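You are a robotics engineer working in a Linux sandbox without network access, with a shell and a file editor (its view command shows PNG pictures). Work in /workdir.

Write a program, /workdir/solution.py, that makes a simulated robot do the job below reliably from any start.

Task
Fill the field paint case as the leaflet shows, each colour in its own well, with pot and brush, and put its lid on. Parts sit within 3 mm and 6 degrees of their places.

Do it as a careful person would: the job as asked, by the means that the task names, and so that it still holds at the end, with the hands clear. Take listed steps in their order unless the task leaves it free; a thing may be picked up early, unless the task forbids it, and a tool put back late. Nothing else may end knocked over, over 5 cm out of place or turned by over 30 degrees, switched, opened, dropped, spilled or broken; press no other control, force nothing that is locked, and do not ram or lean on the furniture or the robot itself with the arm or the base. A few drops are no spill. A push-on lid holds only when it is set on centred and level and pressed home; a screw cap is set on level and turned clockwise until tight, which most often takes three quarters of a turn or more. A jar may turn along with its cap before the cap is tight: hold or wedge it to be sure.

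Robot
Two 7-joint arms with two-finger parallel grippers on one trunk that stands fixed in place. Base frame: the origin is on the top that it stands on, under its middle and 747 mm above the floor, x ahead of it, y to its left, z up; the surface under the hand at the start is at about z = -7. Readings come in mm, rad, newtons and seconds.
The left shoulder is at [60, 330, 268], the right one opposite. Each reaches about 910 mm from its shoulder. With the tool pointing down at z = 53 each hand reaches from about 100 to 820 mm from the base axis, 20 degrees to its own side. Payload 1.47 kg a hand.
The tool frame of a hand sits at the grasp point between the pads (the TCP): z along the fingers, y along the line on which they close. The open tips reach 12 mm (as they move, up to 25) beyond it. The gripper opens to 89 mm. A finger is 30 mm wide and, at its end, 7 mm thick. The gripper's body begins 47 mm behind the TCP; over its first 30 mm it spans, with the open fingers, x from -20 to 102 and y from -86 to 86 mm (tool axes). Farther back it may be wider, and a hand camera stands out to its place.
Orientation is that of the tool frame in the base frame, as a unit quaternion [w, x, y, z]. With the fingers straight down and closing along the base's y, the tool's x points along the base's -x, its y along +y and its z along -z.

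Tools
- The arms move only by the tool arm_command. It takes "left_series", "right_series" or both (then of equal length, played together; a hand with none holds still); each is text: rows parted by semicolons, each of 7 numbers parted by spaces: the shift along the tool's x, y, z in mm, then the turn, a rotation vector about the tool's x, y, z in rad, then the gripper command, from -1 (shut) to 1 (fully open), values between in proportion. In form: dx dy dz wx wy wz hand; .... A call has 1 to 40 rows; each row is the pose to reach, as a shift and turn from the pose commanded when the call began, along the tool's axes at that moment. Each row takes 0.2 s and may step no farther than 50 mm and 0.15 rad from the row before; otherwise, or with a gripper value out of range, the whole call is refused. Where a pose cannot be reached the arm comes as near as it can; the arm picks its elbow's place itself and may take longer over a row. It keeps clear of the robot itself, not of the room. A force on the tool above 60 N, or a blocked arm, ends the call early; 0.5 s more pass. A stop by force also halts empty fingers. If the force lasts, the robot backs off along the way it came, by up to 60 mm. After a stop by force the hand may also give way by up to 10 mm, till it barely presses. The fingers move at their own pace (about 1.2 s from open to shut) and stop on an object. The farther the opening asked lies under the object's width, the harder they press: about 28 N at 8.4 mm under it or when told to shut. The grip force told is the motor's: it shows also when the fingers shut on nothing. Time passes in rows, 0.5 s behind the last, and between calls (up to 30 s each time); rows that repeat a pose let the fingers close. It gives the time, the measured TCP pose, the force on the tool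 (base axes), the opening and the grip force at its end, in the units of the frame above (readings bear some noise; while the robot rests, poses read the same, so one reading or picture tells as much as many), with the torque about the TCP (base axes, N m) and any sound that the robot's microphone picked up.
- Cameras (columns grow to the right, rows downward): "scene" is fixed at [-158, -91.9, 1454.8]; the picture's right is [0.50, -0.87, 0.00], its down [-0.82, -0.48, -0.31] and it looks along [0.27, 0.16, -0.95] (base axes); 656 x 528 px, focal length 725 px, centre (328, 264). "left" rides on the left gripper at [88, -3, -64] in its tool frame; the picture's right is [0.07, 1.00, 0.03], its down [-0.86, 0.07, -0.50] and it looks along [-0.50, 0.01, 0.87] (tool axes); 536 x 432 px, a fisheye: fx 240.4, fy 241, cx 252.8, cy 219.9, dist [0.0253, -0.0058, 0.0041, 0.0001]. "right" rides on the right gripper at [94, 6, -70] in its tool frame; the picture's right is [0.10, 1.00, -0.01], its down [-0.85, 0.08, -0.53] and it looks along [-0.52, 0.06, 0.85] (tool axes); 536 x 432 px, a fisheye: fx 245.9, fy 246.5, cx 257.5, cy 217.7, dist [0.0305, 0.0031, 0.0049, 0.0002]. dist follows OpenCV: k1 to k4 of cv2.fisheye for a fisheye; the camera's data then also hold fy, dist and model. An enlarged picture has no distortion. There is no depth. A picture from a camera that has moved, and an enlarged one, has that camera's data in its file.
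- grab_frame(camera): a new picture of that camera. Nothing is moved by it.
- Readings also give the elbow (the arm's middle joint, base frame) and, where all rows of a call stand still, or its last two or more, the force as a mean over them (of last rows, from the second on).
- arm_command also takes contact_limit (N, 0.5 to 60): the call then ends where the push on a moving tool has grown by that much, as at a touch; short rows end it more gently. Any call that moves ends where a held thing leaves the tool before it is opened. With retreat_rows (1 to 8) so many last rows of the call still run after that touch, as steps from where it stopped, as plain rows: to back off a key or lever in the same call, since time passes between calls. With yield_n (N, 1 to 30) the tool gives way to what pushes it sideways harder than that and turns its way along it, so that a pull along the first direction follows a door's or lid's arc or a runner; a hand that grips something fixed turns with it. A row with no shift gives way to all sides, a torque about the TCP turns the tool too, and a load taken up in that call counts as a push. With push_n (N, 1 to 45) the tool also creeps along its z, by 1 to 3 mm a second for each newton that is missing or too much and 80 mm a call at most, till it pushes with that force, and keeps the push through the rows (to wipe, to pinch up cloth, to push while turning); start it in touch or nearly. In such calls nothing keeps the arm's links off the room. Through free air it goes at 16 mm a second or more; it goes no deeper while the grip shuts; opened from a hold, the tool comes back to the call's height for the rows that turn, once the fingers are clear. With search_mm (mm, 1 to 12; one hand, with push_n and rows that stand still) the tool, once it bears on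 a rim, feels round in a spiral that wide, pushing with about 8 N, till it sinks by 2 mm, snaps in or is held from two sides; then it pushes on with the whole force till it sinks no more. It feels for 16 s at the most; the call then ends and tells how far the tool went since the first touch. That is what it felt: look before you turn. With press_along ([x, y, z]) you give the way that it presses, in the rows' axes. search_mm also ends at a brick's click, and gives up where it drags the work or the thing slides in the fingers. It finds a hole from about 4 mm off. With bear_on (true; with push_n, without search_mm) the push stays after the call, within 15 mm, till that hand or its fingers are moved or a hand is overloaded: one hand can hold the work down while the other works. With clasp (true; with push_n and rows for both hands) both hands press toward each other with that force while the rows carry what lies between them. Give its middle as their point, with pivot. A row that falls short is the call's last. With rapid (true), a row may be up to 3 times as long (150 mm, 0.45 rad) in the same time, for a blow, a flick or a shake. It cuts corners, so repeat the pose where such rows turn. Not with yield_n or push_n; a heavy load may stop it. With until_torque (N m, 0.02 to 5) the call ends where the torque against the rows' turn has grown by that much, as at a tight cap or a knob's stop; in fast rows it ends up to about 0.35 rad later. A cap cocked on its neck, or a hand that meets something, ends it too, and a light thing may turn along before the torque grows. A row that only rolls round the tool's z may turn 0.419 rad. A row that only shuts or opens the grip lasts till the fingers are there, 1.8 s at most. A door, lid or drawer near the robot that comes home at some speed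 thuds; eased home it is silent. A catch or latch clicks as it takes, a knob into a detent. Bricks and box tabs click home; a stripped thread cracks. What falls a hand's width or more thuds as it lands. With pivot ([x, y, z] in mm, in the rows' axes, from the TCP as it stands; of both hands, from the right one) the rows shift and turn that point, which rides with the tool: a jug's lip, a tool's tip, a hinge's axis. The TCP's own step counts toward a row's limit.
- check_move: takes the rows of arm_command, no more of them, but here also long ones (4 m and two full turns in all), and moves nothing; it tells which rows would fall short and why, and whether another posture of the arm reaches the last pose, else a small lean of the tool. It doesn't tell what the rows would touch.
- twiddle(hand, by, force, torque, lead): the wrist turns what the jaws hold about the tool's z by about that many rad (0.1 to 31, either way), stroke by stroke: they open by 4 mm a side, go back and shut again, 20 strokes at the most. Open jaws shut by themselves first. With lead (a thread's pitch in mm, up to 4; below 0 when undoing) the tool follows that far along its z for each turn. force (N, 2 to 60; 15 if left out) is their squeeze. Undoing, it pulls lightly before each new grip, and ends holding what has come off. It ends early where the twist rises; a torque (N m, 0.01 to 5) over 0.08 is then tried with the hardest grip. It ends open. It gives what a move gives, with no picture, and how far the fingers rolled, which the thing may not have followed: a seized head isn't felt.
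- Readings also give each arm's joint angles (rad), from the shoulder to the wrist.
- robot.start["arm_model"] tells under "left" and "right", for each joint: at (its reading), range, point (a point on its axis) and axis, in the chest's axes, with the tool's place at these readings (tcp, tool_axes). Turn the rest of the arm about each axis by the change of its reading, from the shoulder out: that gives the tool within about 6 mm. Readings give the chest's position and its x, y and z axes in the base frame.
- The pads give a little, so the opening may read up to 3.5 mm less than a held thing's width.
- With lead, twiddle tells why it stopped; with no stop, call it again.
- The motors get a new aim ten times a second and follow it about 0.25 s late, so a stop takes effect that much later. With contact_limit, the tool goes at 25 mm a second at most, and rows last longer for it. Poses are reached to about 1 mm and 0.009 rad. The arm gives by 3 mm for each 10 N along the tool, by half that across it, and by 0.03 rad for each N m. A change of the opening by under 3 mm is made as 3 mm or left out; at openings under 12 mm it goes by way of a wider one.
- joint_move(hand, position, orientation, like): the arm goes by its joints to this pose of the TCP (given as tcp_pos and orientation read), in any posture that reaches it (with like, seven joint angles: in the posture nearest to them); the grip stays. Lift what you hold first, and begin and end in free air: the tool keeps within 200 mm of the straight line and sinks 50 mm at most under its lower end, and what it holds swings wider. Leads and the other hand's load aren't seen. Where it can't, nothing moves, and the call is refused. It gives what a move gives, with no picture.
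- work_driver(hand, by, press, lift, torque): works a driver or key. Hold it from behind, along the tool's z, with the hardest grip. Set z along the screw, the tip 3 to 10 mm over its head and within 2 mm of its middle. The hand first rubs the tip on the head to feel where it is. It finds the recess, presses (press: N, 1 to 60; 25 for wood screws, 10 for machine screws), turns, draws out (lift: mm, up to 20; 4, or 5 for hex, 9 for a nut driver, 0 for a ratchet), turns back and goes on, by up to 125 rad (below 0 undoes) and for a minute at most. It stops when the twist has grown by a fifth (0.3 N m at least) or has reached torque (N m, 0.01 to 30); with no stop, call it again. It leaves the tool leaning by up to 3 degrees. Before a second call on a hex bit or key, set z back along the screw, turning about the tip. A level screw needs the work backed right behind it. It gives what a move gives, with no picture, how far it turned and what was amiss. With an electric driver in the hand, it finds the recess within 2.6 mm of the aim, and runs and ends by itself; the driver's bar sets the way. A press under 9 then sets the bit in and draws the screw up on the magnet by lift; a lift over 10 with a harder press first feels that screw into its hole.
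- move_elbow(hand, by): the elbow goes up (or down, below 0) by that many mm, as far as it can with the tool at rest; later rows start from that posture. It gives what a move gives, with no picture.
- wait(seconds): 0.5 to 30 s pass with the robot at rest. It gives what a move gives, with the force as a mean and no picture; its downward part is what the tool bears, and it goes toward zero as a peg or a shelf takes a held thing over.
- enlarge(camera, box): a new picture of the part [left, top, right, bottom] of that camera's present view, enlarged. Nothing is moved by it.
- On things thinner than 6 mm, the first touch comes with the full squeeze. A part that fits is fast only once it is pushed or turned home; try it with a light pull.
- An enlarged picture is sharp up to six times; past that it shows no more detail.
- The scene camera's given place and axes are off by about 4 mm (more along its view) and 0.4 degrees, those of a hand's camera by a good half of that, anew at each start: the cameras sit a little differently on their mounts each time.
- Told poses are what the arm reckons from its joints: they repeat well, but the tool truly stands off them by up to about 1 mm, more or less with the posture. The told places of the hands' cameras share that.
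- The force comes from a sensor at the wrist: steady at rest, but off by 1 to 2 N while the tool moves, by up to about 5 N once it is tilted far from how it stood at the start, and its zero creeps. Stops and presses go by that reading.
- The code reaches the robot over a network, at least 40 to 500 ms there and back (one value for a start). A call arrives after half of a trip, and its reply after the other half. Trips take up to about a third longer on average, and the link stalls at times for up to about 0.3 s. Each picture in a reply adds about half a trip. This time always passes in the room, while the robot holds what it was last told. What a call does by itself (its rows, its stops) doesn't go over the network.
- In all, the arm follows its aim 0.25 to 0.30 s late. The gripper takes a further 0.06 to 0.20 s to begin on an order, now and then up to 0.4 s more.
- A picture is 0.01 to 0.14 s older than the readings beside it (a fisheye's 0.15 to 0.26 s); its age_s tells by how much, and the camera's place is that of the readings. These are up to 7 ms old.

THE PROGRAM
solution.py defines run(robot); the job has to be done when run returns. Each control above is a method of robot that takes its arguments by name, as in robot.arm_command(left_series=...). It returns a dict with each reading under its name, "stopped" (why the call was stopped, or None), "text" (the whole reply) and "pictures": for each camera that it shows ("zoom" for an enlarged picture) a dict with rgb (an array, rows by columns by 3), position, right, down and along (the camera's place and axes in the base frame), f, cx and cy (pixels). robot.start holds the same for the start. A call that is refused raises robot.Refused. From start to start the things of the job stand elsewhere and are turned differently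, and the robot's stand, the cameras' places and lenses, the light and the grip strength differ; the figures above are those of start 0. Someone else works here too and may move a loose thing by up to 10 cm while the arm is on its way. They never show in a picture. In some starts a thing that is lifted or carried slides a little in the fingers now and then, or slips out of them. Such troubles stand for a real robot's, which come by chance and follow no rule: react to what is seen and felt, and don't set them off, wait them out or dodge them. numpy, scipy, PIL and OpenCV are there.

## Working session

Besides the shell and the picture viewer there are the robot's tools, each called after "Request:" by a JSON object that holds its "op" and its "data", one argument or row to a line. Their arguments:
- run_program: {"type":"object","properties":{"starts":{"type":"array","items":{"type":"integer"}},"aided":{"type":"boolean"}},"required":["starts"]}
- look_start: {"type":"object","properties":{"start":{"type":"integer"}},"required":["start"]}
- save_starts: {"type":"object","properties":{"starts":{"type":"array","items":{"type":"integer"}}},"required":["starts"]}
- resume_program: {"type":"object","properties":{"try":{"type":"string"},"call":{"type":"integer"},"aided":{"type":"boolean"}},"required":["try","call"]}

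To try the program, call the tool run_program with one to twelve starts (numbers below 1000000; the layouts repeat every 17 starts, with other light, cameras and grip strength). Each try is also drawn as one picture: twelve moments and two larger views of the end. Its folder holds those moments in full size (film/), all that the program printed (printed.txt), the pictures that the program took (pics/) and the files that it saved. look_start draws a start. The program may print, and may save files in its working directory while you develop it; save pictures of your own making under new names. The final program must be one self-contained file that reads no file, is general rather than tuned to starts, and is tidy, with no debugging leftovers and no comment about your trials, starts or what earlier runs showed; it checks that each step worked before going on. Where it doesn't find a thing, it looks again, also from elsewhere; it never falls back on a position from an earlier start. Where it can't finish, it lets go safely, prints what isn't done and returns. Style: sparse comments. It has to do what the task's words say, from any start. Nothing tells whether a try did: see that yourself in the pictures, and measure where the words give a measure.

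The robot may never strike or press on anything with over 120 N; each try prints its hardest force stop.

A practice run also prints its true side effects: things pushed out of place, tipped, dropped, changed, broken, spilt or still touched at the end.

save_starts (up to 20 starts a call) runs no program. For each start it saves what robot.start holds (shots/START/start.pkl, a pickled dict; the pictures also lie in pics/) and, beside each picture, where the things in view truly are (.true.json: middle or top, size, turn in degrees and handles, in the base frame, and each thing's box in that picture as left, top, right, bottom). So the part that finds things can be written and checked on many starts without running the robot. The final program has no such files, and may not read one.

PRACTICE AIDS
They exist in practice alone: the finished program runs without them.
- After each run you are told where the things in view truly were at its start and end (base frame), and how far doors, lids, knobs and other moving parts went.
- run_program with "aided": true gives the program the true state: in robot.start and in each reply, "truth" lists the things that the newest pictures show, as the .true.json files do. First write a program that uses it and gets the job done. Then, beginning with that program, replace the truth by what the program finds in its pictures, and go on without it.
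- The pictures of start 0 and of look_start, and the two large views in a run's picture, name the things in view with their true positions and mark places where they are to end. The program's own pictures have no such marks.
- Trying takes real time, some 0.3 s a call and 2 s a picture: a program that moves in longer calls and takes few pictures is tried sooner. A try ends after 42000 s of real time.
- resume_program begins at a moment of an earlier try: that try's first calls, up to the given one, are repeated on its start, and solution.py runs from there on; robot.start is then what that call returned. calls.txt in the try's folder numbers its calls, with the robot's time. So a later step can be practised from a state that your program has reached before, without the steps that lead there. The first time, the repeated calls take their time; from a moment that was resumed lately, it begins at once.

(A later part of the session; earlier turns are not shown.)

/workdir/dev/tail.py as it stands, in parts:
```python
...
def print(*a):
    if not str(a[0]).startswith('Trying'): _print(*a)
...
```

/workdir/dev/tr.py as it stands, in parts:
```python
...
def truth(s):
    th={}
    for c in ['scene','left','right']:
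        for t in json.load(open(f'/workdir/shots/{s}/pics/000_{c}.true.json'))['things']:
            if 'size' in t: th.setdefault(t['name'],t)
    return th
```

Request:
{"op": "run_program", "data": {
  "starts": [108,109,110,111,112,113,114,115,116,117,118]
}}

```text
start 108: the program ran to its end; ended at 918 s after 879 calls; force stops 0; side effects: none; picture: runs/045_start108/film.png
truly, at the start (base frame, mm): large yellow paint pan middle [266.0, 201.0, 12.0], turned 113.0 degrees; large orange paint pan middle [206.0, -156.0, 12.0], turned 120.0 degrees; large red paint pan middle [149.0, 224.0, 2.0], turned -162.0 degrees; large pink paint pan middle [174.0, -10.0, 2.0], turned 100.0 degrees; large purple paint pan middle [399.0, 300.0, 12.0], turned -177.0 degrees; large blue paint pan middle [191.0, -296.0, 12.0], turned 123.0 degrees; large teal paint pan middle [380.0, 235.0, 12.0], turned 73.0 degrees; large green paint pan middle [117.0, -144.0, 2.0], turned -98.0 degrees; large beige paint pan middle [355.0, 327.0, 12.0], turned 118.0 degrees; large brown paint pan middle [130.0, 141.0, 2.0], turned 81.0 degrees; large grey paint pan middle [158.0, -100.0, 2.0], turned 157.0 degrees; large black paint pan middle [180.0, -251.0, 12.0], turned 76.0 degrees; steel water pot middle [557.0, 233.0, 17.0], turned 74.0 degrees; red travel brush middle [456.0, 96.0, 18.0], turned -100.0 degrees; paint case lid middle [392.0, -293.0, 21.0], turned -99.0 degrees; paint case leaflet middle [636.0, -73.0, 128.0], turned -99.0 degrees
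truly, at the end (base frame, mm): large yellow paint pan middle [369.0, 104.0, 17.0], turned 80.0 degrees; large orange paint pan middle [364.0, 77.0, 17.0], turned 80.0 degrees; large red paint pan middle [359.0, 51.0, 17.0], turned -100.0 degrees; large pink paint pan middle [354.0, 23.0, 17.0], turned -100.0 degrees; large purple paint pan middle [350.0, -4.0, 17.0], turned 80.0 degrees; large blue paint pan middle [345.0, -30.0, 17.0], turned 80.0 degrees; large teal paint pan middle [318.0, 113.0, 17.0], turned 80.0 degrees; large green paint pan middle [313.0, 86.0, 17.0], turned -100.0 degrees; large beige paint pan middle [308.0, 59.0, 17.0], turned 80.0 degrees; large brown paint pan middle [304.0, 33.0, 17.0], turned 80.0 degrees; large grey paint pan middle [298.0, 6.0, 17.0], turned -100.0 degrees; large black paint pan middle [293.0, -21.0, 17.0], turned -101.0 degrees; steel water pot middle [310.0, -76.0, 21.0], turned 5.0 degrees; red travel brush middle [264.0, 53.0, 17.0], turned -100.0 degrees; paint case lid middle [309.0, 13.0, 43.0], turned -100.0 degrees; folded teal t-shirt middle [247.0, 711.0, 27.0], turned -99.0 degrees
Trying again: the right hand met something
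Trying again: stopped in row 8 (left hand): the held thing left the tool; the commanded pose is now the measured one
Trying again: there is no way to the pan 12
Trying again: the left hand cannot get at the pan 12
Trying again: the left hand fell short
Done: the case is filled and its lid is on.

start 109: the program ran to its end; ended at 920 s after 903 calls; force stops 0; side effects: none; picture: runs/045_start109/film.png
truly, at the start (base frame, mm): large yellow paint pan middle [250.0, -118.0, 14.0], turned -150.0 degrees; large orange paint pan middle [351.0, 185.0, 14.0], turned -164.0 degrees; large red paint pan middle [186.0, 141.0, 3.0], turned 89.0 degrees; large pink paint pan middle [34.0, -211.0, 3.0], turned 149.0 degrees; large purple paint pan middle [168.0, -264.0, 14.0], turned -35.0 degrees; large blue paint pan middle [333.0, 239.0, 14.0], turned 141.0 degrees; large teal paint pan middle [315.0, 348.0, 14.0], turned 84.0 degrees; large beige paint pan middle [89.0, -92.0, 3.0], turned -151.0 degrees; large brown paint pan middle [224.0, -277.0, 14.0], turned -140.0 degrees; large grey paint pan middle [425.0, 338.0, 14.0], turned -114.0 degrees; large black paint pan middle [278.0, 248.0, 14.0], turned -95.0 degrees; steel water pot middle [492.0, 179.0, 18.0], turned 5.0 degrees; red travel brush middle [438.0, 106.0, 19.0], turned -101.0 degrees; paint case lid middle [360.0, -276.0, 22.0], turned -109.0 degrees; paint case leaflet middle [614.0, -66.0, 130.0], turned -101.0 degrees; field paint case middle [290.0, 30.0, 21.0], turned -101.0 degrees
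truly, at the end (base frame, mm): large yellow paint pan middle [349.0, 116.0, 18.0], turned -101.0 degrees; large orange paint pan middle [344.0, 90.0, 18.0], turned 79.0 degrees; large red paint pan middle [339.0, 65.0, 18.0], turned 79.0 degrees; large pink paint pan middle [334.0, 39.0, 18.0], turned 80.0 degrees; large purple paint pan middle [329.0, 13.0, 18.0], turned -101.0 degrees; large blue paint pan middle [324.0, -13.0, 18.0], turned 79.0 degrees; large teal paint pan middle [301.0, 126.0, 18.0], turned 79.0 degrees; large green paint pan middle [296.0, 99.0, 18.0], turned -101.0 degrees; large beige paint pan middle [291.0, 74.0, 18.0], turned -101.0 degrees; large brown paint pan middle [286.0, 48.0, 18.0], turned 79.0 degrees; large grey paint pan middle [281.0, 23.0, 18.0], turned -101.0 degrees; large black paint pan middle [276.0, -4.0, 18.0], turned -101.0 degrees; steel water pot middle [291.0, -56.0, 22.0], turned -5.0 degrees; red travel brush middle [248.0, 68.0, 18.0], turned -101.0 degrees; paint case lid middle [291.0, 29.0, 43.0], turned -101.0 degrees; folded teal t-shirt middle [242.0, 729.0, 29.0], turned -100.0 degrees
Trying again: the fingers missed the pan 9
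Trying again: the pan 9 is not where it was
Done: the case is filled and its lid is on.

start 110: the program ran to its end; ended at 1156 s after 882 calls; force stops 0; side effects: none; picture: runs/045_start110/film.png
truly, at the start (base frame, mm): large yellow paint pan middle [169.0, 200.0, 1.0], turned 5.0 degrees; large orange paint pan middle [207.0, 142.0, 1.0], turned -131.0 degrees; large red paint pan middle [448.0, 385.0, 11.0], turned 105.0 degrees; large pink paint pan middle [309.0, 310.0, 11.0], turned 75.0 degrees; large purple paint pan middle [179.0, 13.0, 1.0], turned 177.0 degrees; large blue paint pan middle [394.0, 353.0, 11.0], turned -106.0 degrees; large teal paint pan middle [210.0, -182.0, 11.0], turned -95.0 degrees; large green paint pan middle [85.0, -21.0, 1.0], turned -162.0 degrees; large beige paint pan middle [135.0, -31.0, 1.0], turned -154.0 degrees; large brown paint pan middle [212.0, -280.0, 11.0], turned -110.0 degrees; large grey paint pan middle [302.0, 258.0, 11.0], turned 1.0 degrees; large black paint pan middle [207.0, 316.0, 1.0], turned 122.0 degrees; steel water pot middle [496.0, 349.0, 15.0], turned 107.0 degrees; red travel brush middle [471.0, 148.0, 16.0], turned 77.0 degrees; paint case lid middle [377.0, -257.0, 20.0], turned 78.0 degrees; paint case leaflet middle [639.0, -33.0, 127.0], turned -103.0 degrees
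truly, at the end (base frame, mm): large yellow paint pan middle [387.0, 166.0, 16.0], turned -104.0 degrees; large orange paint pan middle [380.0, 140.0, 16.0], turned -104.0 degrees; large red paint pan middle [374.0, 114.0, 16.0], turned 76.0 degrees; large pink paint pan middle [368.0, 88.0, 16.0], turned -104.0 degrees; large purple paint pan middle [361.0, 62.0, 16.0], turned -104.0 degrees; large blue paint pan middle [355.0, 36.0, 16.0], turned 76.0 degrees; large teal paint pan middle [338.0, 178.0, 16.0], turned -104.0 degrees; large green paint pan middle [332.0, 152.0, 16.0], turned -104.0 degrees; large beige paint pan middle [325.0, 126.0, 16.0], turned -105.0 degrees; large brown paint pan middle [318.0, 100.0, 16.0], turned -104.0 degrees; large grey paint pan middle [312.0, 74.0, 16.0], turned -103.0 degrees; large black paint pan middle [306.0, 48.0, 16.0], turned -104.0 degrees; steel water pot middle [319.0, -6.0, 20.0], turned 31.0 degrees; red travel brush middle [282.0, 123.0, 16.0], turned -104.0 degrees; paint case lid middle [323.0, 81.0, 41.0], turned 76.0 degrees; folded teal t-shirt middle [297.0, 776.0, 26.0], turned -102.0 degrees
Trying again: the pan 2 lies otherwise than it seemed
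Trying again: stopped in row 4 (right hand): the held thing left the tool; the commanded pose is now the measured one
Trying again: stopped in row 4 (left hand): the held thing left the tool; the commanded pose is now the measured one
Trying again: stopped in row 14 (left hand): the held thing left the tool; the commanded pose is now the measured one
Trying again: the right hand fell short
Done: the case is filled and its lid is on.

start 111: the program ran to its end; ended at 1038 s after 806 calls; force stops 0; side effects: none; picture: runs/045_start111/film.png
truly, at the start (base frame, mm): large yellow paint pan middle [295.0, 202.0, 8.0], turned 98.0 degrees; large orange paint pan middle [62.0, -177.0, -2.0], turned 11.0 degrees; large red paint pan middle [64.0, 110.0, -2.0], turned 108.0 degrees; large pink paint pan middle [199.0, -242.0, 8.0], turned -58.0 degrees; large purple paint pan middle [236.0, 178.0, 8.0], turned 178.0 degrees; large blue paint pan middle [244.0, 387.0, -2.0], turned -71.0 degrees; large teal paint pan middle [228.0, -296.0, 8.0], turned 100.0 degrees; large green paint pan middle [123.0, -183.0, -2.0], turned -142.0 degrees; large beige paint pan middle [154.0, 50.0, -2.0], turned 159.0 degrees; large brown paint pan middle [247.0, -193.0, 8.0], turned -177.0 degrees; large grey paint pan middle [338.0, 236.0, 8.0], turned 30.0 degrees; large black paint pan middle [360.0, 294.0, 8.0], turned -19.0 degrees; steel water pot middle [464.0, 291.0, 12.0], turned 141.0 degrees; red travel brush middle [410.0, 112.0, 13.0], turned 88.0 degrees; paint case lid middle [392.0, -278.0, 17.0], turned 94.0 degrees; paint case leaflet middle [610.0, -33.0, 124.0], turned -92.0 degrees
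truly, at the end (base frame, mm): large yellow paint pan middle [321.0, 113.0, 13.0], turned 88.0 degrees; large orange paint pan middle [321.0, 87.0, 13.0], turned 89.0 degrees; large red paint pan middle [320.0, 61.0, 13.0], turned -92.0 degrees; large pink paint pan middle [319.0, 34.0, 13.0], turned -92.0 degrees; large purple paint pan middle [319.0, 7.0, 13.0], turned 88.0 degrees; large blue paint pan middle [318.0, -18.0, 13.0], turned 88.0 degrees; large teal paint pan middle [272.0, 114.0, 13.0], turned 88.0 degrees; large green paint pan middle [271.0, 88.0, 13.0], turned -91.0 degrees; large beige paint pan middle [271.0, 62.0, 13.0], turned 88.0 degrees; large brown paint pan middle [270.0, 36.0, 13.0], turned -92.0 degrees; large grey paint pan middle [269.0, 9.0, 13.0], turned -91.0 degrees; large black paint pan middle [268.0, -17.0, 13.0], turned -92.0 degrees; steel water pot middle [291.0, -67.0, 17.0], turned 75.0 degrees; red travel brush middle [229.0, 50.0, 12.0], turned -92.0 degrees; paint case lid middle [278.0, 18.0, 37.0], turned 88.0 degrees; teal t-shirt middle [392.0, 576.0, 22.0], its own corners (two of the hem, then the upper outer ends) [[316.0, 601.0, -7.0], [380.0, 548.0, -4.0], [376.0, 492.0, -7.0], [341.0, 668.0, -7.0]], the middle of its top edge [489.0, 548.0, 1.0], 18% lying open
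Trying again: the pan 8 is not where it was
Done: the case is filled and its lid is on.

start 112: the program ran to its end; ended at 956 s after 763 calls; force stops 0; side effects: none; picture: runs/045_start112/film.png
truly, at the start (base frame, mm): large yellow paint pan middle [271.0, -120.0, 15.0], turned -58.0 degrees; large orange paint pan middle [167.0, 7.0, 10.0], turned 38.0 degrees; large red paint pan middle [452.0, 368.0, 15.0], turned 148.0 degrees; large pink paint pan middle [223.0, -92.0, 15.0], turned -116.0 degrees; large purple paint pan middle [196.0, -221.0, 15.0], turned -177.0 degrees; large blue paint pan middle [202.0, -27.0, 15.0], turned -138.0 degrees; large teal paint pan middle [165.0, 261.0, 4.0], turned -125.0 degrees; large green paint pan middle [72.0, -48.0, 4.0], turned -45.0 degrees; large beige paint pan middle [466.0, 444.0, 15.0], turned 121.0 degrees; large brown paint pan middle [404.0, 469.0, 15.0], turned 74.0 degrees; large grey paint pan middle [303.0, 490.0, 15.0], turned 20.0 degrees; large black paint pan middle [210.0, 328.0, 4.0], turned -84.0 degrees; steel water pot middle [529.0, 362.0, 19.0], turned -61.0 degrees; red travel brush middle [464.0, 207.0, 21.0], turned -102.0 degrees; paint case lid middle [388.0, -183.0, 24.0], turned 78.0 degrees; paint case leaflet middle [633.0, 26.0, 131.0], turned -102.0 degrees
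truly, at the end (base frame, mm): large yellow paint pan middle [373.0, 223.0, 20.0], turned -102.0 degrees; large orange paint pan middle [367.0, 196.0, 20.0], turned 78.0 degrees; large red paint pan middle [362.0, 169.0, 20.0], turned 78.0 degrees; large pink paint pan middle [356.0, 142.0, 20.0], turned -102.0 degrees; large purple paint pan middle [351.0, 115.0, 20.0], turned 78.0 degrees; large blue paint pan middle [345.0, 88.0, 20.0], turned -102.0 degrees; large teal paint pan middle [322.0, 234.0, 20.0], turned -102.0 degrees; large green paint pan middle [316.0, 206.0, 20.0], turned -102.0 degrees; large beige paint pan middle [310.0, 179.0, 20.0], turned 78.0 degrees; large brown paint pan middle [305.0, 152.0, 20.0], turned 79.0 degrees; large grey paint pan middle [300.0, 125.0, 20.0], turned -102.0 degrees; large black paint pan middle [294.0, 98.0, 20.0], turned -101.0 degrees; steel water pot middle [308.0, 43.0, 24.0], turned -129.0 degrees; red travel brush middle [266.0, 174.0, 20.0], turned -102.0 degrees; paint case lid middle [311.0, 133.0, 46.0], turned 78.0 degrees; folded teal t-shirt middle [272.0, 827.0, 29.0], turned -101.0 degrees
Done: the case is filled and its lid is on.

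start 113: the program ran to its end; ended at 899 s after 771 calls; force stops 0; side effects: none; picture: runs/045_start113/film.png
truly, at the start (base frame, mm): large yellow paint pan middle [258.0, -123.0, 15.0], turned -28.0 degrees; large orange paint pan middle [323.0, 269.0, 15.0], turned -173.0 degrees; large red paint pan middle [264.0, -351.0, 15.0], turned -72.0 degrees; large pink paint pan middle [156.0, 25.0, 5.0], turned 89.0 degrees; large purple paint pan middle [283.0, 210.0, 15.0], turned 139.0 degrees; large blue paint pan middle [201.0, -316.0, 15.0], turned 40.0 degrees; large teal paint pan middle [42.0, 128.0, 5.0], turned -157.0 degrees; large green paint pan middle [192.0, -179.0, 15.0], turned 160.0 degrees; large beige paint pan middle [46.0, -167.0, 5.0], turned -171.0 degrees; large brown paint pan middle [269.0, 307.0, 15.0], turned -23.0 degrees; large grey paint pan middle [379.0, 367.0, 15.0], turned -67.0 degrees; large black paint pan middle [104.0, 135.0, 5.0], turned -32.0 degrees; steel water pot middle [475.0, 297.0, 19.0], turned 50.0 degrees; red travel brush middle [419.0, 139.0, 20.0], turned -93.0 degrees; paint case lid middle [407.0, -246.0, 24.0], turned 87.0 degrees; paint case leaflet middle [617.0, -9.0, 131.0], turned -93.0 degrees
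truly, at the end (base frame, mm): large yellow paint pan middle [325.0, 137.0, 20.0], turned 88.0 degrees; large orange paint pan middle [324.0, 110.0, 20.0], turned 88.0 degrees; large red paint pan middle [322.0, 83.0, 20.0], turned -93.0 degrees; large pink paint pan middle [321.0, 57.0, 20.0], turned 88.0 degrees; large purple paint pan middle [320.0, 30.0, 20.0], turned 88.0 degrees; large blue paint pan middle [320.0, 3.0, 20.0], turned 87.0 degrees; large teal paint pan middle [275.0, 139.0, 20.0], turned -92.0 degrees; large green paint pan middle [274.0, 112.0, 20.0], turned 88.0 degrees; large beige paint pan middle [273.0, 86.0, 20.0], turned -92.0 degrees; large brown paint pan middle [271.0, 59.0, 20.0], turned -93.0 degrees; large grey paint pan middle [270.0, 32.0, 20.0], turned -92.0 degrees; large black paint pan middle [269.0, 5.0, 20.0], turned -92.0 degrees; steel water pot middle [291.0, -46.0, 24.0], turned -15.0 degrees; red travel brush middle [230.0, 74.0, 20.0], turned -93.0 degrees; paint case lid middle [280.0, 40.0, 45.0], turned 87.0 degrees; folded teal t-shirt middle [133.0, 724.0, 30.0], turned -91.0 degrees
Trying again: the pan 4 lies otherwise than it seemed
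Trying again: the pan 6 is not where it was
Done: the case is filled and its lid is on.

start 114: the program ran to its end; ended at 851 s after 771 calls; force stops 0; side effects: none; picture: runs/045_start114/film.png
truly, at the start (base frame, mm): large yellow paint pan middle [304.0, -396.0, 7.0], turned -125.0 degrees; large orange paint pan middle [187.0, -324.0, -4.0], turned -153.0 degrees; large red paint pan middle [319.0, 166.0, 7.0], turned -106.0 degrees; large pink paint pan middle [166.0, 269.0, 7.0], turned 140.0 degrees; large purple paint pan middle [257.0, -340.0, 7.0], turned 121.0 degrees; large blue paint pan middle [104.0, 58.0, -4.0], turned -11.0 degrees; large teal paint pan middle [273.0, -280.0, 7.0], turned 44.0 degrees; large green paint pan middle [173.0, 198.0, 7.0], turned 1.0 degrees; large beige paint pan middle [168.0, -146.0, -4.0], turned -175.0 degrees; large brown paint pan middle [275.0, -225.0, 7.0], turned 88.0 degrees; large grey paint pan middle [255.0, 137.0, 7.0], turned 66.0 degrees; large black paint pan middle [294.0, 255.0, 7.0], turned 47.0 degrees; steel water pot middle [389.0, 177.0, 11.0], turned 98.0 degrees; red travel brush middle [388.0, 75.0, 12.0], turned -80.0 degrees; paint case lid middle [439.0, -308.0, 15.0], turned 110.0 degrees; paint work board middle [347.0, -69.0, 1.0], turned -80.0 degrees
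truly, at the end (base frame, mm): large yellow paint pan middle [309.0, 54.0, 11.0], turned -82.0 degrees; large orange paint pan middle [313.0, 28.0, 11.0], turned -82.0 degrees; large red paint pan middle [317.0, 2.0, 11.0], turned -82.0 degrees; large pink paint pan middle [321.0, -24.0, 11.0], turned 98.0 degrees; large purple paint pan middle [324.0, -49.0, 11.0], turned -82.0 degrees; large blue paint pan middle [328.0, -75.0, 11.0], turned -82.0 degrees; large teal paint pan middle [261.0, 47.0, 11.0], turned 98.0 degrees; large green paint pan middle [264.0, 21.0, 11.0], turned 98.0 degrees; large beige paint pan middle [268.0, -5.0, 11.0], turned 98.0 degrees; large brown paint pan middle [272.0, -30.0, 11.0], turned 98.0 degrees; large grey paint pan middle [276.0, -56.0, 11.0], turned 98.0 degrees; large black paint pan middle [279.0, -82.0, 11.0], turned -81.0 degrees; steel water pot middle [310.0, -126.0, 15.0], turned 81.0 degrees; red travel brush middle [230.0, -24.0, 11.0], turned -82.0 degrees; paint case lid middle [283.0, -47.0, 36.0], turned 98.0 degrees; teal t-shirt middle [270.0, 527.0, 21.0], its own corners (two of the hem, then the upper outer ends) [[190.0, 534.0, -8.0], [265.0, 497.0, -5.0], [273.0, 441.0, -8.0], [201.0, 605.0, -8.0]], the middle of its top edge [372.0, 520.0, 0.0], 18% lying open
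Trying again: the pan 9 lies otherwise than it seemed
Done: the case is filled and its lid is on.

start 115: the program ran to its end; ended at 829 s after 779 calls; force stops 0; side effects: none; picture: runs/045_start115/film.png
truly, at the start (base frame, mm): large yellow paint pan middle [340.0, 212.0, 15.0], turned -11.0 degrees; large orange paint pan middle [361.0, -422.0, 15.0], turned -48.0 degrees; large red paint pan middle [218.0, 215.0, 15.0], turned -30.0 degrees; large pink paint pan middle [229.0, -302.0, 5.0], turned -82.0 degrees; large purple paint pan middle [234.0, -244.0, 5.0], turned -90.0 degrees; large blue paint pan middle [124.0, -6.0, 5.0], turned 102.0 degrees; large teal paint pan middle [334.0, 278.0, 10.0], turned -136.0 degrees; large green paint pan middle [364.0, -342.0, 15.0], turned -138.0 degrees; large beige paint pan middle [210.0, -63.0, 5.0], turned -159.0 degrees; large brown paint pan middle [242.0, 83.0, 15.0], turned -144.0 degrees; large grey paint pan middle [331.0, -283.0, 15.0], turned 31.0 degrees; large black paint pan middle [187.0, 249.0, 5.0], turned -92.0 degrees; steel water pot middle [464.0, 165.0, 19.0], turned -179.0 degrees; red travel brush middle [436.0, 37.0, 21.0], turned -79.0 degrees; paint case lid middle [517.0, -349.0, 24.0], turned 108.0 degrees; field paint case middle [326.0, -90.0, 23.0], turned -79.0 degrees
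truly, at the end (base frame, mm): large yellow paint pan middle [347.0, 13.0, 20.0], turned -79.0 degrees; large orange paint pan middle [352.0, -13.0, 20.0], turned 101.0 degrees; large red paint pan middle [357.0, -39.0, 20.0], turned -78.0 degrees; large pink paint pan middle [362.0, -65.0, 20.0], turned -79.0 degrees; large purple paint pan middle [367.0, -91.0, 20.0], turned -80.0 degrees; large blue paint pan middle [372.0, -117.0, 20.0], turned 101.0 degrees; large teal paint pan middle [298.0, 3.0, 20.0], turned 100.0 degrees; large green paint pan middle [302.0, -22.0, 20.0], turned -80.0 degrees; large beige paint pan middle [308.0, -48.0, 20.0], turned -79.0 degrees; large brown paint pan middle [312.0, -75.0, 20.0], turned -79.0 degrees; large grey paint pan middle [318.0, -101.0, 20.0], turned 101.0 degrees; large black paint pan middle [323.0, -126.0, 20.0], turned -79.0 degrees; steel water pot middle [357.0, -170.0, 24.0], turned -168.0 degrees; red travel brush middle [270.0, -70.0, 20.0], turned -79.0 degrees; paint case lid middle [326.0, -90.0, 45.0], turned 101.0 degrees; teal t-shirt middle [312.0, 484.0, 29.0], its own corners (two of the hem, then the upper outer ends) [[232.0, 490.0, 1.0], [306.0, 454.0, 4.0], [316.0, 398.0, 0.0], [241.0, 561.0, 0.0]], the middle of its top edge [413.0, 478.0, 8.0], 18% lying open
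Trying again: the brush is not where it was
Done: the case is filled and its lid is on.

start 116: the program ran to its end; ended at 897 s after 789 calls; force stops 0; side effects: none; picture: runs/045_start116/film.png
truly, at the start (base frame, mm): large yellow paint pan middle [130.0, 566.0, 3.0], turned 106.0 degrees; large orange paint pan middle [106.0, 87.0, 3.0], turned -110.0 degrees; large red paint pan middle [292.0, 179.0, 13.0], turned -144.0 degrees; large pink paint pan middle [365.0, 661.0, 13.0], turned 175.0 degrees; large purple paint pan middle [273.0, 676.0, 13.0], turned -148.0 degrees; large blue paint pan middle [194.0, 523.0, 3.0], turned 76.0 degrees; large teal paint pan middle [258.0, 133.0, 13.0], turned -42.0 degrees; large green paint pan middle [258.0, 612.0, 13.0], turned 161.0 degrees; large beige paint pan middle [156.0, 206.0, 3.0], turned -1.0 degrees; large brown paint pan middle [299.0, 18.0, 13.0], turned 103.0 degrees; large grey paint pan middle [231.0, 77.0, 13.0], turned 177.0 degrees; large black paint pan middle [277.0, 517.0, 13.0], turned 92.0 degrees; steel water pot middle [483.0, 527.0, 17.0], turned 129.0 degrees; red travel brush middle [440.0, 449.0, 18.0], turned 89.0 degrees; paint case lid middle [425.0, 61.0, 22.0], turned 99.0 degrees; folded teal t-shirt middle [143.0, 1030.0, 28.0], turned -90.0 degrees
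truly, at the end (base frame, mm): large yellow paint pan middle [349.0, 444.0, 18.0], turned 89.0 degrees; large orange paint pan middle [348.0, 418.0, 18.0], turned -91.0 degrees; large red paint pan middle [348.0, 391.0, 18.0], turned -91.0 degrees; large pink paint pan middle [347.0, 365.0, 18.0], turned -90.0 degrees; large purple paint pan middle [347.0, 338.0, 18.0], turned -91.0 degrees; large blue paint pan middle [347.0, 312.0, 18.0], turned 89.0 degrees; large teal paint pan middle [299.0, 444.0, 18.0], turned 89.0 degrees; large green paint pan middle [298.0, 418.0, 18.0], turned -91.0 degrees; large beige paint pan middle [298.0, 391.0, 18.0], turned -91.0 degrees; large brown paint pan middle [297.0, 365.0, 18.0], turned -91.0 degrees; large grey paint pan middle [297.0, 338.0, 18.0], turned -91.0 degrees; large black paint pan middle [297.0, 313.0, 18.0], turned -91.0 degrees; steel water pot middle [321.0, 263.0, 22.0], turned 42.0 degrees; red travel brush middle [257.0, 378.0, 18.0], turned -91.0 degrees; paint case lid middle [306.0, 348.0, 43.0], turned 89.0 degrees; field paint case middle [307.0, 347.0, 21.0], turned -91.0 degrees
Trying again: the pan 4 lies otherwise than it seemed
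Trying again: the pan 9 is not where it was
Done: the case is filled and its lid is on.

start 117: the program ran to its end; ended at 1656 s after 1871 calls; force stops 0; side effects: none; picture: runs/045_start117/film.png
truly, at the start (base frame, mm): large yellow paint pan middle [287.0, 334.0, 13.0], turned -17.0 degrees; large orange paint pan middle [238.0, -257.0, 13.0], turned 31.0 degrees; large red paint pan middle [327.0, 306.0, 13.0], turned 49.0 degrees; large pink paint pan middle [119.0, -210.0, 2.0], turned -6.0 degrees; large purple paint pan middle [304.0, -327.0, 13.0], turned -42.0 degrees; large blue paint pan middle [59.0, 83.0, 2.0], turned 153.0 degrees; large teal paint pan middle [284.0, 253.0, 13.0], turned -44.0 degrees; large green paint pan middle [169.0, -304.0, 2.0], turned -112.0 degrees; large beige paint pan middle [184.0, 314.0, 13.0], turned 22.0 degrees; large brown paint pan middle [244.0, -353.0, 13.0], turned 142.0 degrees; large grey paint pan middle [226.0, -214.0, 13.0], turned -52.0 degrees; large black paint pan middle [234.0, 366.0, 8.0], turned -169.0 degrees; steel water pot middle [358.0, 240.0, 17.0], turned 61.0 degrees; red travel brush middle [401.0, 110.0, 18.0], turned 94.0 degrees; paint case lid middle [440.0, -300.0, 22.0], turned 93.0 degrees; paint case leaflet middle [613.0, -18.0, 129.0], turned -86.0 degrees
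truly, at the end (base frame, mm): large yellow paint pan middle [304.0, 94.0, 18.0], turned -85.0 degrees; large orange paint pan middle [307.0, 67.0, 18.0], turned -85.0 degrees; large red paint pan middle [309.0, 39.0, 18.0], turned -85.0 degrees; large pink paint pan middle [311.0, 12.0, 18.0], turned 95.0 degrees; large purple paint pan middle [314.0, -16.0, 18.0], turned 95.0 degrees; large blue paint pan middle [316.0, -43.0, 18.0], turned -86.0 degrees; large teal paint pan middle [253.0, 90.0, 18.0], turned -85.0 degrees; large green paint pan middle [255.0, 63.0, 18.0], turned -85.0 degrees; large beige paint pan middle [257.0, 35.0, 18.0], turned 95.0 degrees; large brown paint pan middle [259.0, 7.0, 18.0], turned 95.0 degrees; large grey paint pan middle [261.0, -20.0, 18.0], turned -86.0 degrees; large black paint pan middle [264.0, -48.0, 18.0], turned 94.0 degrees; steel water pot middle [293.0, -98.0, 22.0], turned 35.0 degrees; red travel brush middle [216.0, 17.0, 18.0], turned -85.0 degrees; paint case lid middle [270.0, -11.0, 44.0], turned 95.0 degrees; teal t-shirt middle [326.0, 561.0, 26.0], its own corners (two of the hem, then the upper outer ends) [[247.0, 576.0, -2.0], [317.0, 532.0, 1.0], [320.0, 475.0, -3.0], [264.0, 646.0, -3.0]], the middle of its top edge [425.0, 544.0, 5.0], 18% lying open
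Trying again: the left hand cannot get at the pan 4
Trying again: stopped in row 4 (left hand): the held thing left the tool; the commanded pose is now the measured one
Trying again: the pan 5 is not where it was
Trying again: the right hand fell short
Trying again: there is no place to set the pan 8 down
Trying again: there is no place to set the pan 8 down
Trying again: there is no place to set the pan 8 down
Trying again: there is no place to set the pan 8 down
Trying again: there is no place to set the pan 8 down
Trying again: there is no place to set the pan 8 down
Trying again: there is no place to set the pan 8 down
Trying again: there is no place to set the pan 8 down
Trying again: there is no place to set the pan 8 down
Trying again: there is no place to set the pan 8 down
Trying again: there is no place to set the pan 8 down
Trying again: there is no place to set the pan 8 down
Trying again: there is no place to set the pan 8 down
Trying again: stopped in row 5 (left hand): the held thing left the tool; the commanded pose is now the measured one
Done: the case is filled and its lid is on.

start 118: the program ran to its end; ended at 1194 s after 912 calls; force stops 0; side effects: none; picture: runs/045_start118/film.png
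truly, at the start (base frame, mm): large yellow paint pan middle [156.0, 170.0, 2.0], turned 13.0 degrees; large orange paint pan middle [172.0, -287.0, 13.0], turned -19.0 degrees; large red paint pan middle [73.0, 181.0, 2.0], turned -2.0 degrees; large pink paint pan middle [417.0, 352.0, 13.0], turned -79.0 degrees; large purple paint pan middle [70.0, -219.0, 2.0], turned -156.0 degrees; large blue paint pan middle [257.0, -156.0, 13.0], turned -88.0 degrees; large teal paint pan middle [441.0, 250.0, 13.0], turned 37.0 degrees; large green paint pan middle [400.0, 191.0, 13.0], turned 12.0 degrees; large beige paint pan middle [244.0, -245.0, 13.0], turned -159.0 degrees; large brown paint pan middle [310.0, 206.0, 13.0], turned -141.0 degrees; large grey paint pan middle [52.0, -82.0, 2.0], turned 80.0 degrees; large black paint pan middle [243.0, -326.0, 13.0], turned 65.0 degrees; steel water pot middle [504.0, 274.0, 17.0], turned 90.0 degrees; red travel brush middle [455.0, 113.0, 18.0], turned 80.0 degrees; paint case lid middle [397.0, -287.0, 22.0], turned 84.0 degrees; paint case leaflet middle [630.0, -63.0, 128.0], turned -100.0 degrees
truly, at the end (base frame, mm): large yellow paint pan middle [360.0, 122.0, 17.0], turned 80.0 degrees; large orange paint pan middle [355.0, 95.0, 17.0], turned 80.0 degrees; large red paint pan middle [350.0, 68.0, 17.0], turned 81.0 degrees; large pink paint pan middle [345.0, 40.0, 17.0], turned -100.0 degrees; large purple paint pan middle [341.0, 14.0, 17.0], turned -100.0 degrees; large blue paint pan middle [336.0, -13.0, 17.0], turned -100.0 degrees; large teal paint pan middle [308.0, 131.0, 17.0], turned -100.0 degrees; large green paint pan middle [304.0, 104.0, 17.0], turned -100.0 degrees; large beige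 paint pan middle [299.0, 77.0, 17.0], turned -99.0 degrees; large brown paint pan middle [295.0, 50.0, 17.0], turned 81.0 degrees; large grey paint pan middle [290.0, 22.0, 17.0], turned 80.0 degrees; large black paint pan middle [285.0, -5.0, 17.0], turned 81.0 degrees; steel water pot middle [301.0, -60.0, 22.0], turned 17.0 degrees; red travel brush middle [255.0, 70.0, 17.0], turned -100.0 degrees; paint case lid middle [301.0, 29.0, 43.0], turned 80.0 degrees; folded teal t-shirt middle [243.0, 726.0, 27.0], turned -99.0 degrees
Trying again: the pan 1 is not where it was
Trying again: the right hand fell short
Done: the case is filled and its lid is on.
```

```bash
cd /workdir; ls runs/045_start117
mkdir -p dev; cat > dev/ends45.py <<'E'
import numpy as np
E={
108:"369 104 17 80;364 77 17 80;359 51 17 -100;354 23 17 -100;350 -4 17 80;345 -30 17 80;318 113 17 80;313 86 17 -100;308 59 17 80;304 33 17 80;298 6 17 -100;293 -21 17 -101;310 -76 21 5;264 53 17 -100;309 13 43 -100",
109:"349 116 18 -101;344 90 18 79;339 65 18 79;334 39 18 80;329 13 18 -101;324 -13 18 79;301 126 18 79;296 99 18 -101;291 74 18 -101;286 48 18 79;281 23 18 -101;276 -4 18 -101;291 -56 22 -5;248 68 18 -101;291 29 43 -101",
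110:"387 166 16 -104;380 140 16 -104;374 114 16 76;368 88 16 -104;361 62 16 -104;355 36 16 76;338 178 16 -104;332 152 16 -104;325 126 16 -105;318 100 16 -104;312 74 16 -103;306 48 16 -104;319 -6 20 31;282 123 16 -104;323 81 41 76",
111:"321 113 13 88;321 87 13 89;320 61 13 -92;319 34 13 -92;319 7 13 88;318 -18 13 88;272 114 13 88;271 88 13 -91;271 62 13 88;270 36 13 -92;269 9 13 -91;268 -17 13 -92;291 -67 17 75;229 50 12 -92;278 18 37 88",
112:"373 223 20 -102;367 196 20 78;362 169 20 78;356 142 20 -102;351 115 20 78;345 88 20 -102;322 234 20 -102;316 206 20 -102;310 179 20 78;305 152 20 79;300 125 20 -102;294 98 20 -101;308 43 24 -129;266 174 20 -102;311 133 46 78",
113:"325 137 20 88;324 110 20 88;322 83 20 -93;321 57 20 88;320 30 20 88;320 3 20 87;275 139 20 -92;274 112 20 88;273 86 20 -92;271 59 20 -93;270 32 20 -92;269 5 20 -92;291 -46 24 -15;230 74 20 -93;280 40 45 87",
114:"309 54 11 -82;313 28 11 -82;317 2 11 -82;321 -24 11 98;324 -49 11 -82;328 -75 11 -82;261 47 11 98;264 21 11 98;268 -5 11 98;272 -30 11 98;276 -56 11 98;279 -82 11 -81;310 -126 15 81;230 -24 11 -82;283 -47 36 98",
115:"347 13 20 -79;352 -13 20 101;357 -39 20 -78;362 -65 20 -79;367 -91 20 -80;372 -117 20 101;298 3 20 100;302 -22 20 -80;308 -48 20 -79;312 -75 20 -79;318 -101 20 101;323 -126 20 -79;357 -170 24 -168;270 -70 20 -79;326 -90 45 101",
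116:"349 444 18 89;348 418 18 -91;348 391 18 -91;347 365 18 -90;347 338 18 -91;347 312 18 89;299 444 18 89;298 418 18 -91;298 391 18 -91;297 365 18 -91;297 338 18 -91;297 313 18 -91;321 263 22 42;257 378 18 -91;306 348 43 89",
117:"304 94 18 -85;307 67 18 -85;309 39 18 -85;311 12 18 95;314 -16 18 95;316 -43 18 -86;253 90 18 -85;255 63 18 -85;257 35 18 95;259 7 18 95;261 -20 18 -86;264 -48 18 94;293 -98 22 35;216 17 18 -85;270 -11 44 95",
118:"360 122 17 80;355 95 17 80;350 68 17 81;345 40 17 -100;341 14 17 -100;336 -13 17 -100;308 131 17 -100;304 104 17 -100;299 77 17 -99;295 50 17 81;290 22 17 80;285 -5 17 81;301 -60 22 17;255 70 17 -100;301 29 43 80"}
M=np.array([complex(-97.58+26.52*i,y) for y in (40.81,-9.28) for i in range(6)]+[84.24+15.25j,-31.56-50.01j,0])
def check(s,t):
    a=np.array([[float(v) for v in r.split()] for r in t.split(';')]); P=a[:,0]+1j*a[:,1]
    use=np.arange(15)!=13
    k,o=np.linalg.lstsq(np.c_[M,np.ones(15)][use],P[use],rcond=None)[0]
    e=np.abs(P-(k*M+o)); yaw=np.degrees(np.angle(k))
    d=(a[:,3]-yaw+90)%180-90; d[12]=0
    print(s,f"scale {abs(k):.3f} pans {e[:12].max():.1f} pot {e[12]:.1f} brush {e[13]:.1f} lid {e[14]:.1f} mm; turn {abs(d).max():.1f}; brush way {(a[13,3]-yaw+180)%360-180:.0f}; dz pans {np.ptp(a[:12,2])}, pot {a[12,2]-a[0,2]}, brush {a[13,2]-a[0,2]}, lid {(a[14,2]-a[0,2])/abs(k):.1f}")
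if __name__=="__main__":
    for s,t in E.items(): check(s,t)
E
python3 dev/ends45.py
```

```text
calls.txt
film
film.png
pics
printed.txt
solution.py
108 scale 1.031 pans 0.8 pot 0.5 brush 0.9 lid 0.7 mm; turn 0.8; brush way 0; dz pans 0.0, pot 4.0, brush 0.0, lid 25.2
109 scale 0.988 pans 0.8 pot 0.6 brush 1.1 lid 0.4 mm; turn 0.9; brush way -0; dz pans 0.0, pot 4.0, brush 0.0, lid 25.3
110 scale 1.008 pans 0.7 pot 0.8 brush 0.1 lid 0.9 mm; turn 1.3; brush way -0; dz pans 0.0, pot 4.0, brush 0.0, lid 24.8
111 scale 0.992 pans 0.9 pot 0.5 brush 0.7 lid 0.7 mm; turn 0.6; brush way -0; dz pans 0.0, pot 4.0, brush -1.0, lid 24.2
112 scale 1.041 pans 0.8 pot 0.6 brush 0.8 lid 1.0 mm; turn 0.6; brush way -0; dz pans 0.0, pot 4.0, brush 0.0, lid 25.0
113 scale 1.009 pans 0.9 pot 0.6 brush 0.7 lid 0.3 mm; turn 0.5; brush way -0; dz pans 0.0, pot 4.0, brush 0.0, lid 24.8
114 scale 0.981 pans 0.8 pot 0.3 brush 1.1 lid 0.5 mm; turn 0.8; brush way -0; dz pans 0.0, pot 4.0, brush 0.0, lid 25.5
115 scale 0.999 pans 1.0 pot 0.5 brush 1.0 lid 0.7 mm; turn 1.1; brush way -0; dz pans 0.0, pot 4.0, brush 0.0, lid 25.0
116 scale 0.996 pans 0.9 pot 0.3 brush 1.2 lid 1.0 mm; turn 0.7; brush way -0; dz pans 0.0, pot 4.0, brush 0.0, lid 25.1
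117 scale 1.045 pans 0.8 pot 0.9 brush 1.1 lid 0.5 mm; turn 0.6; brush way 0; dz pans 0.0, pot 4.0, brush 0.0, lid 24.9
118 scale 1.039 pans 0.9 pot 0.6 brush 0.6 lid 0.6 mm; turn 0.8; brush way -0; dz pans 0.0, pot 5.0, brush 0.0, lid 25.0
```

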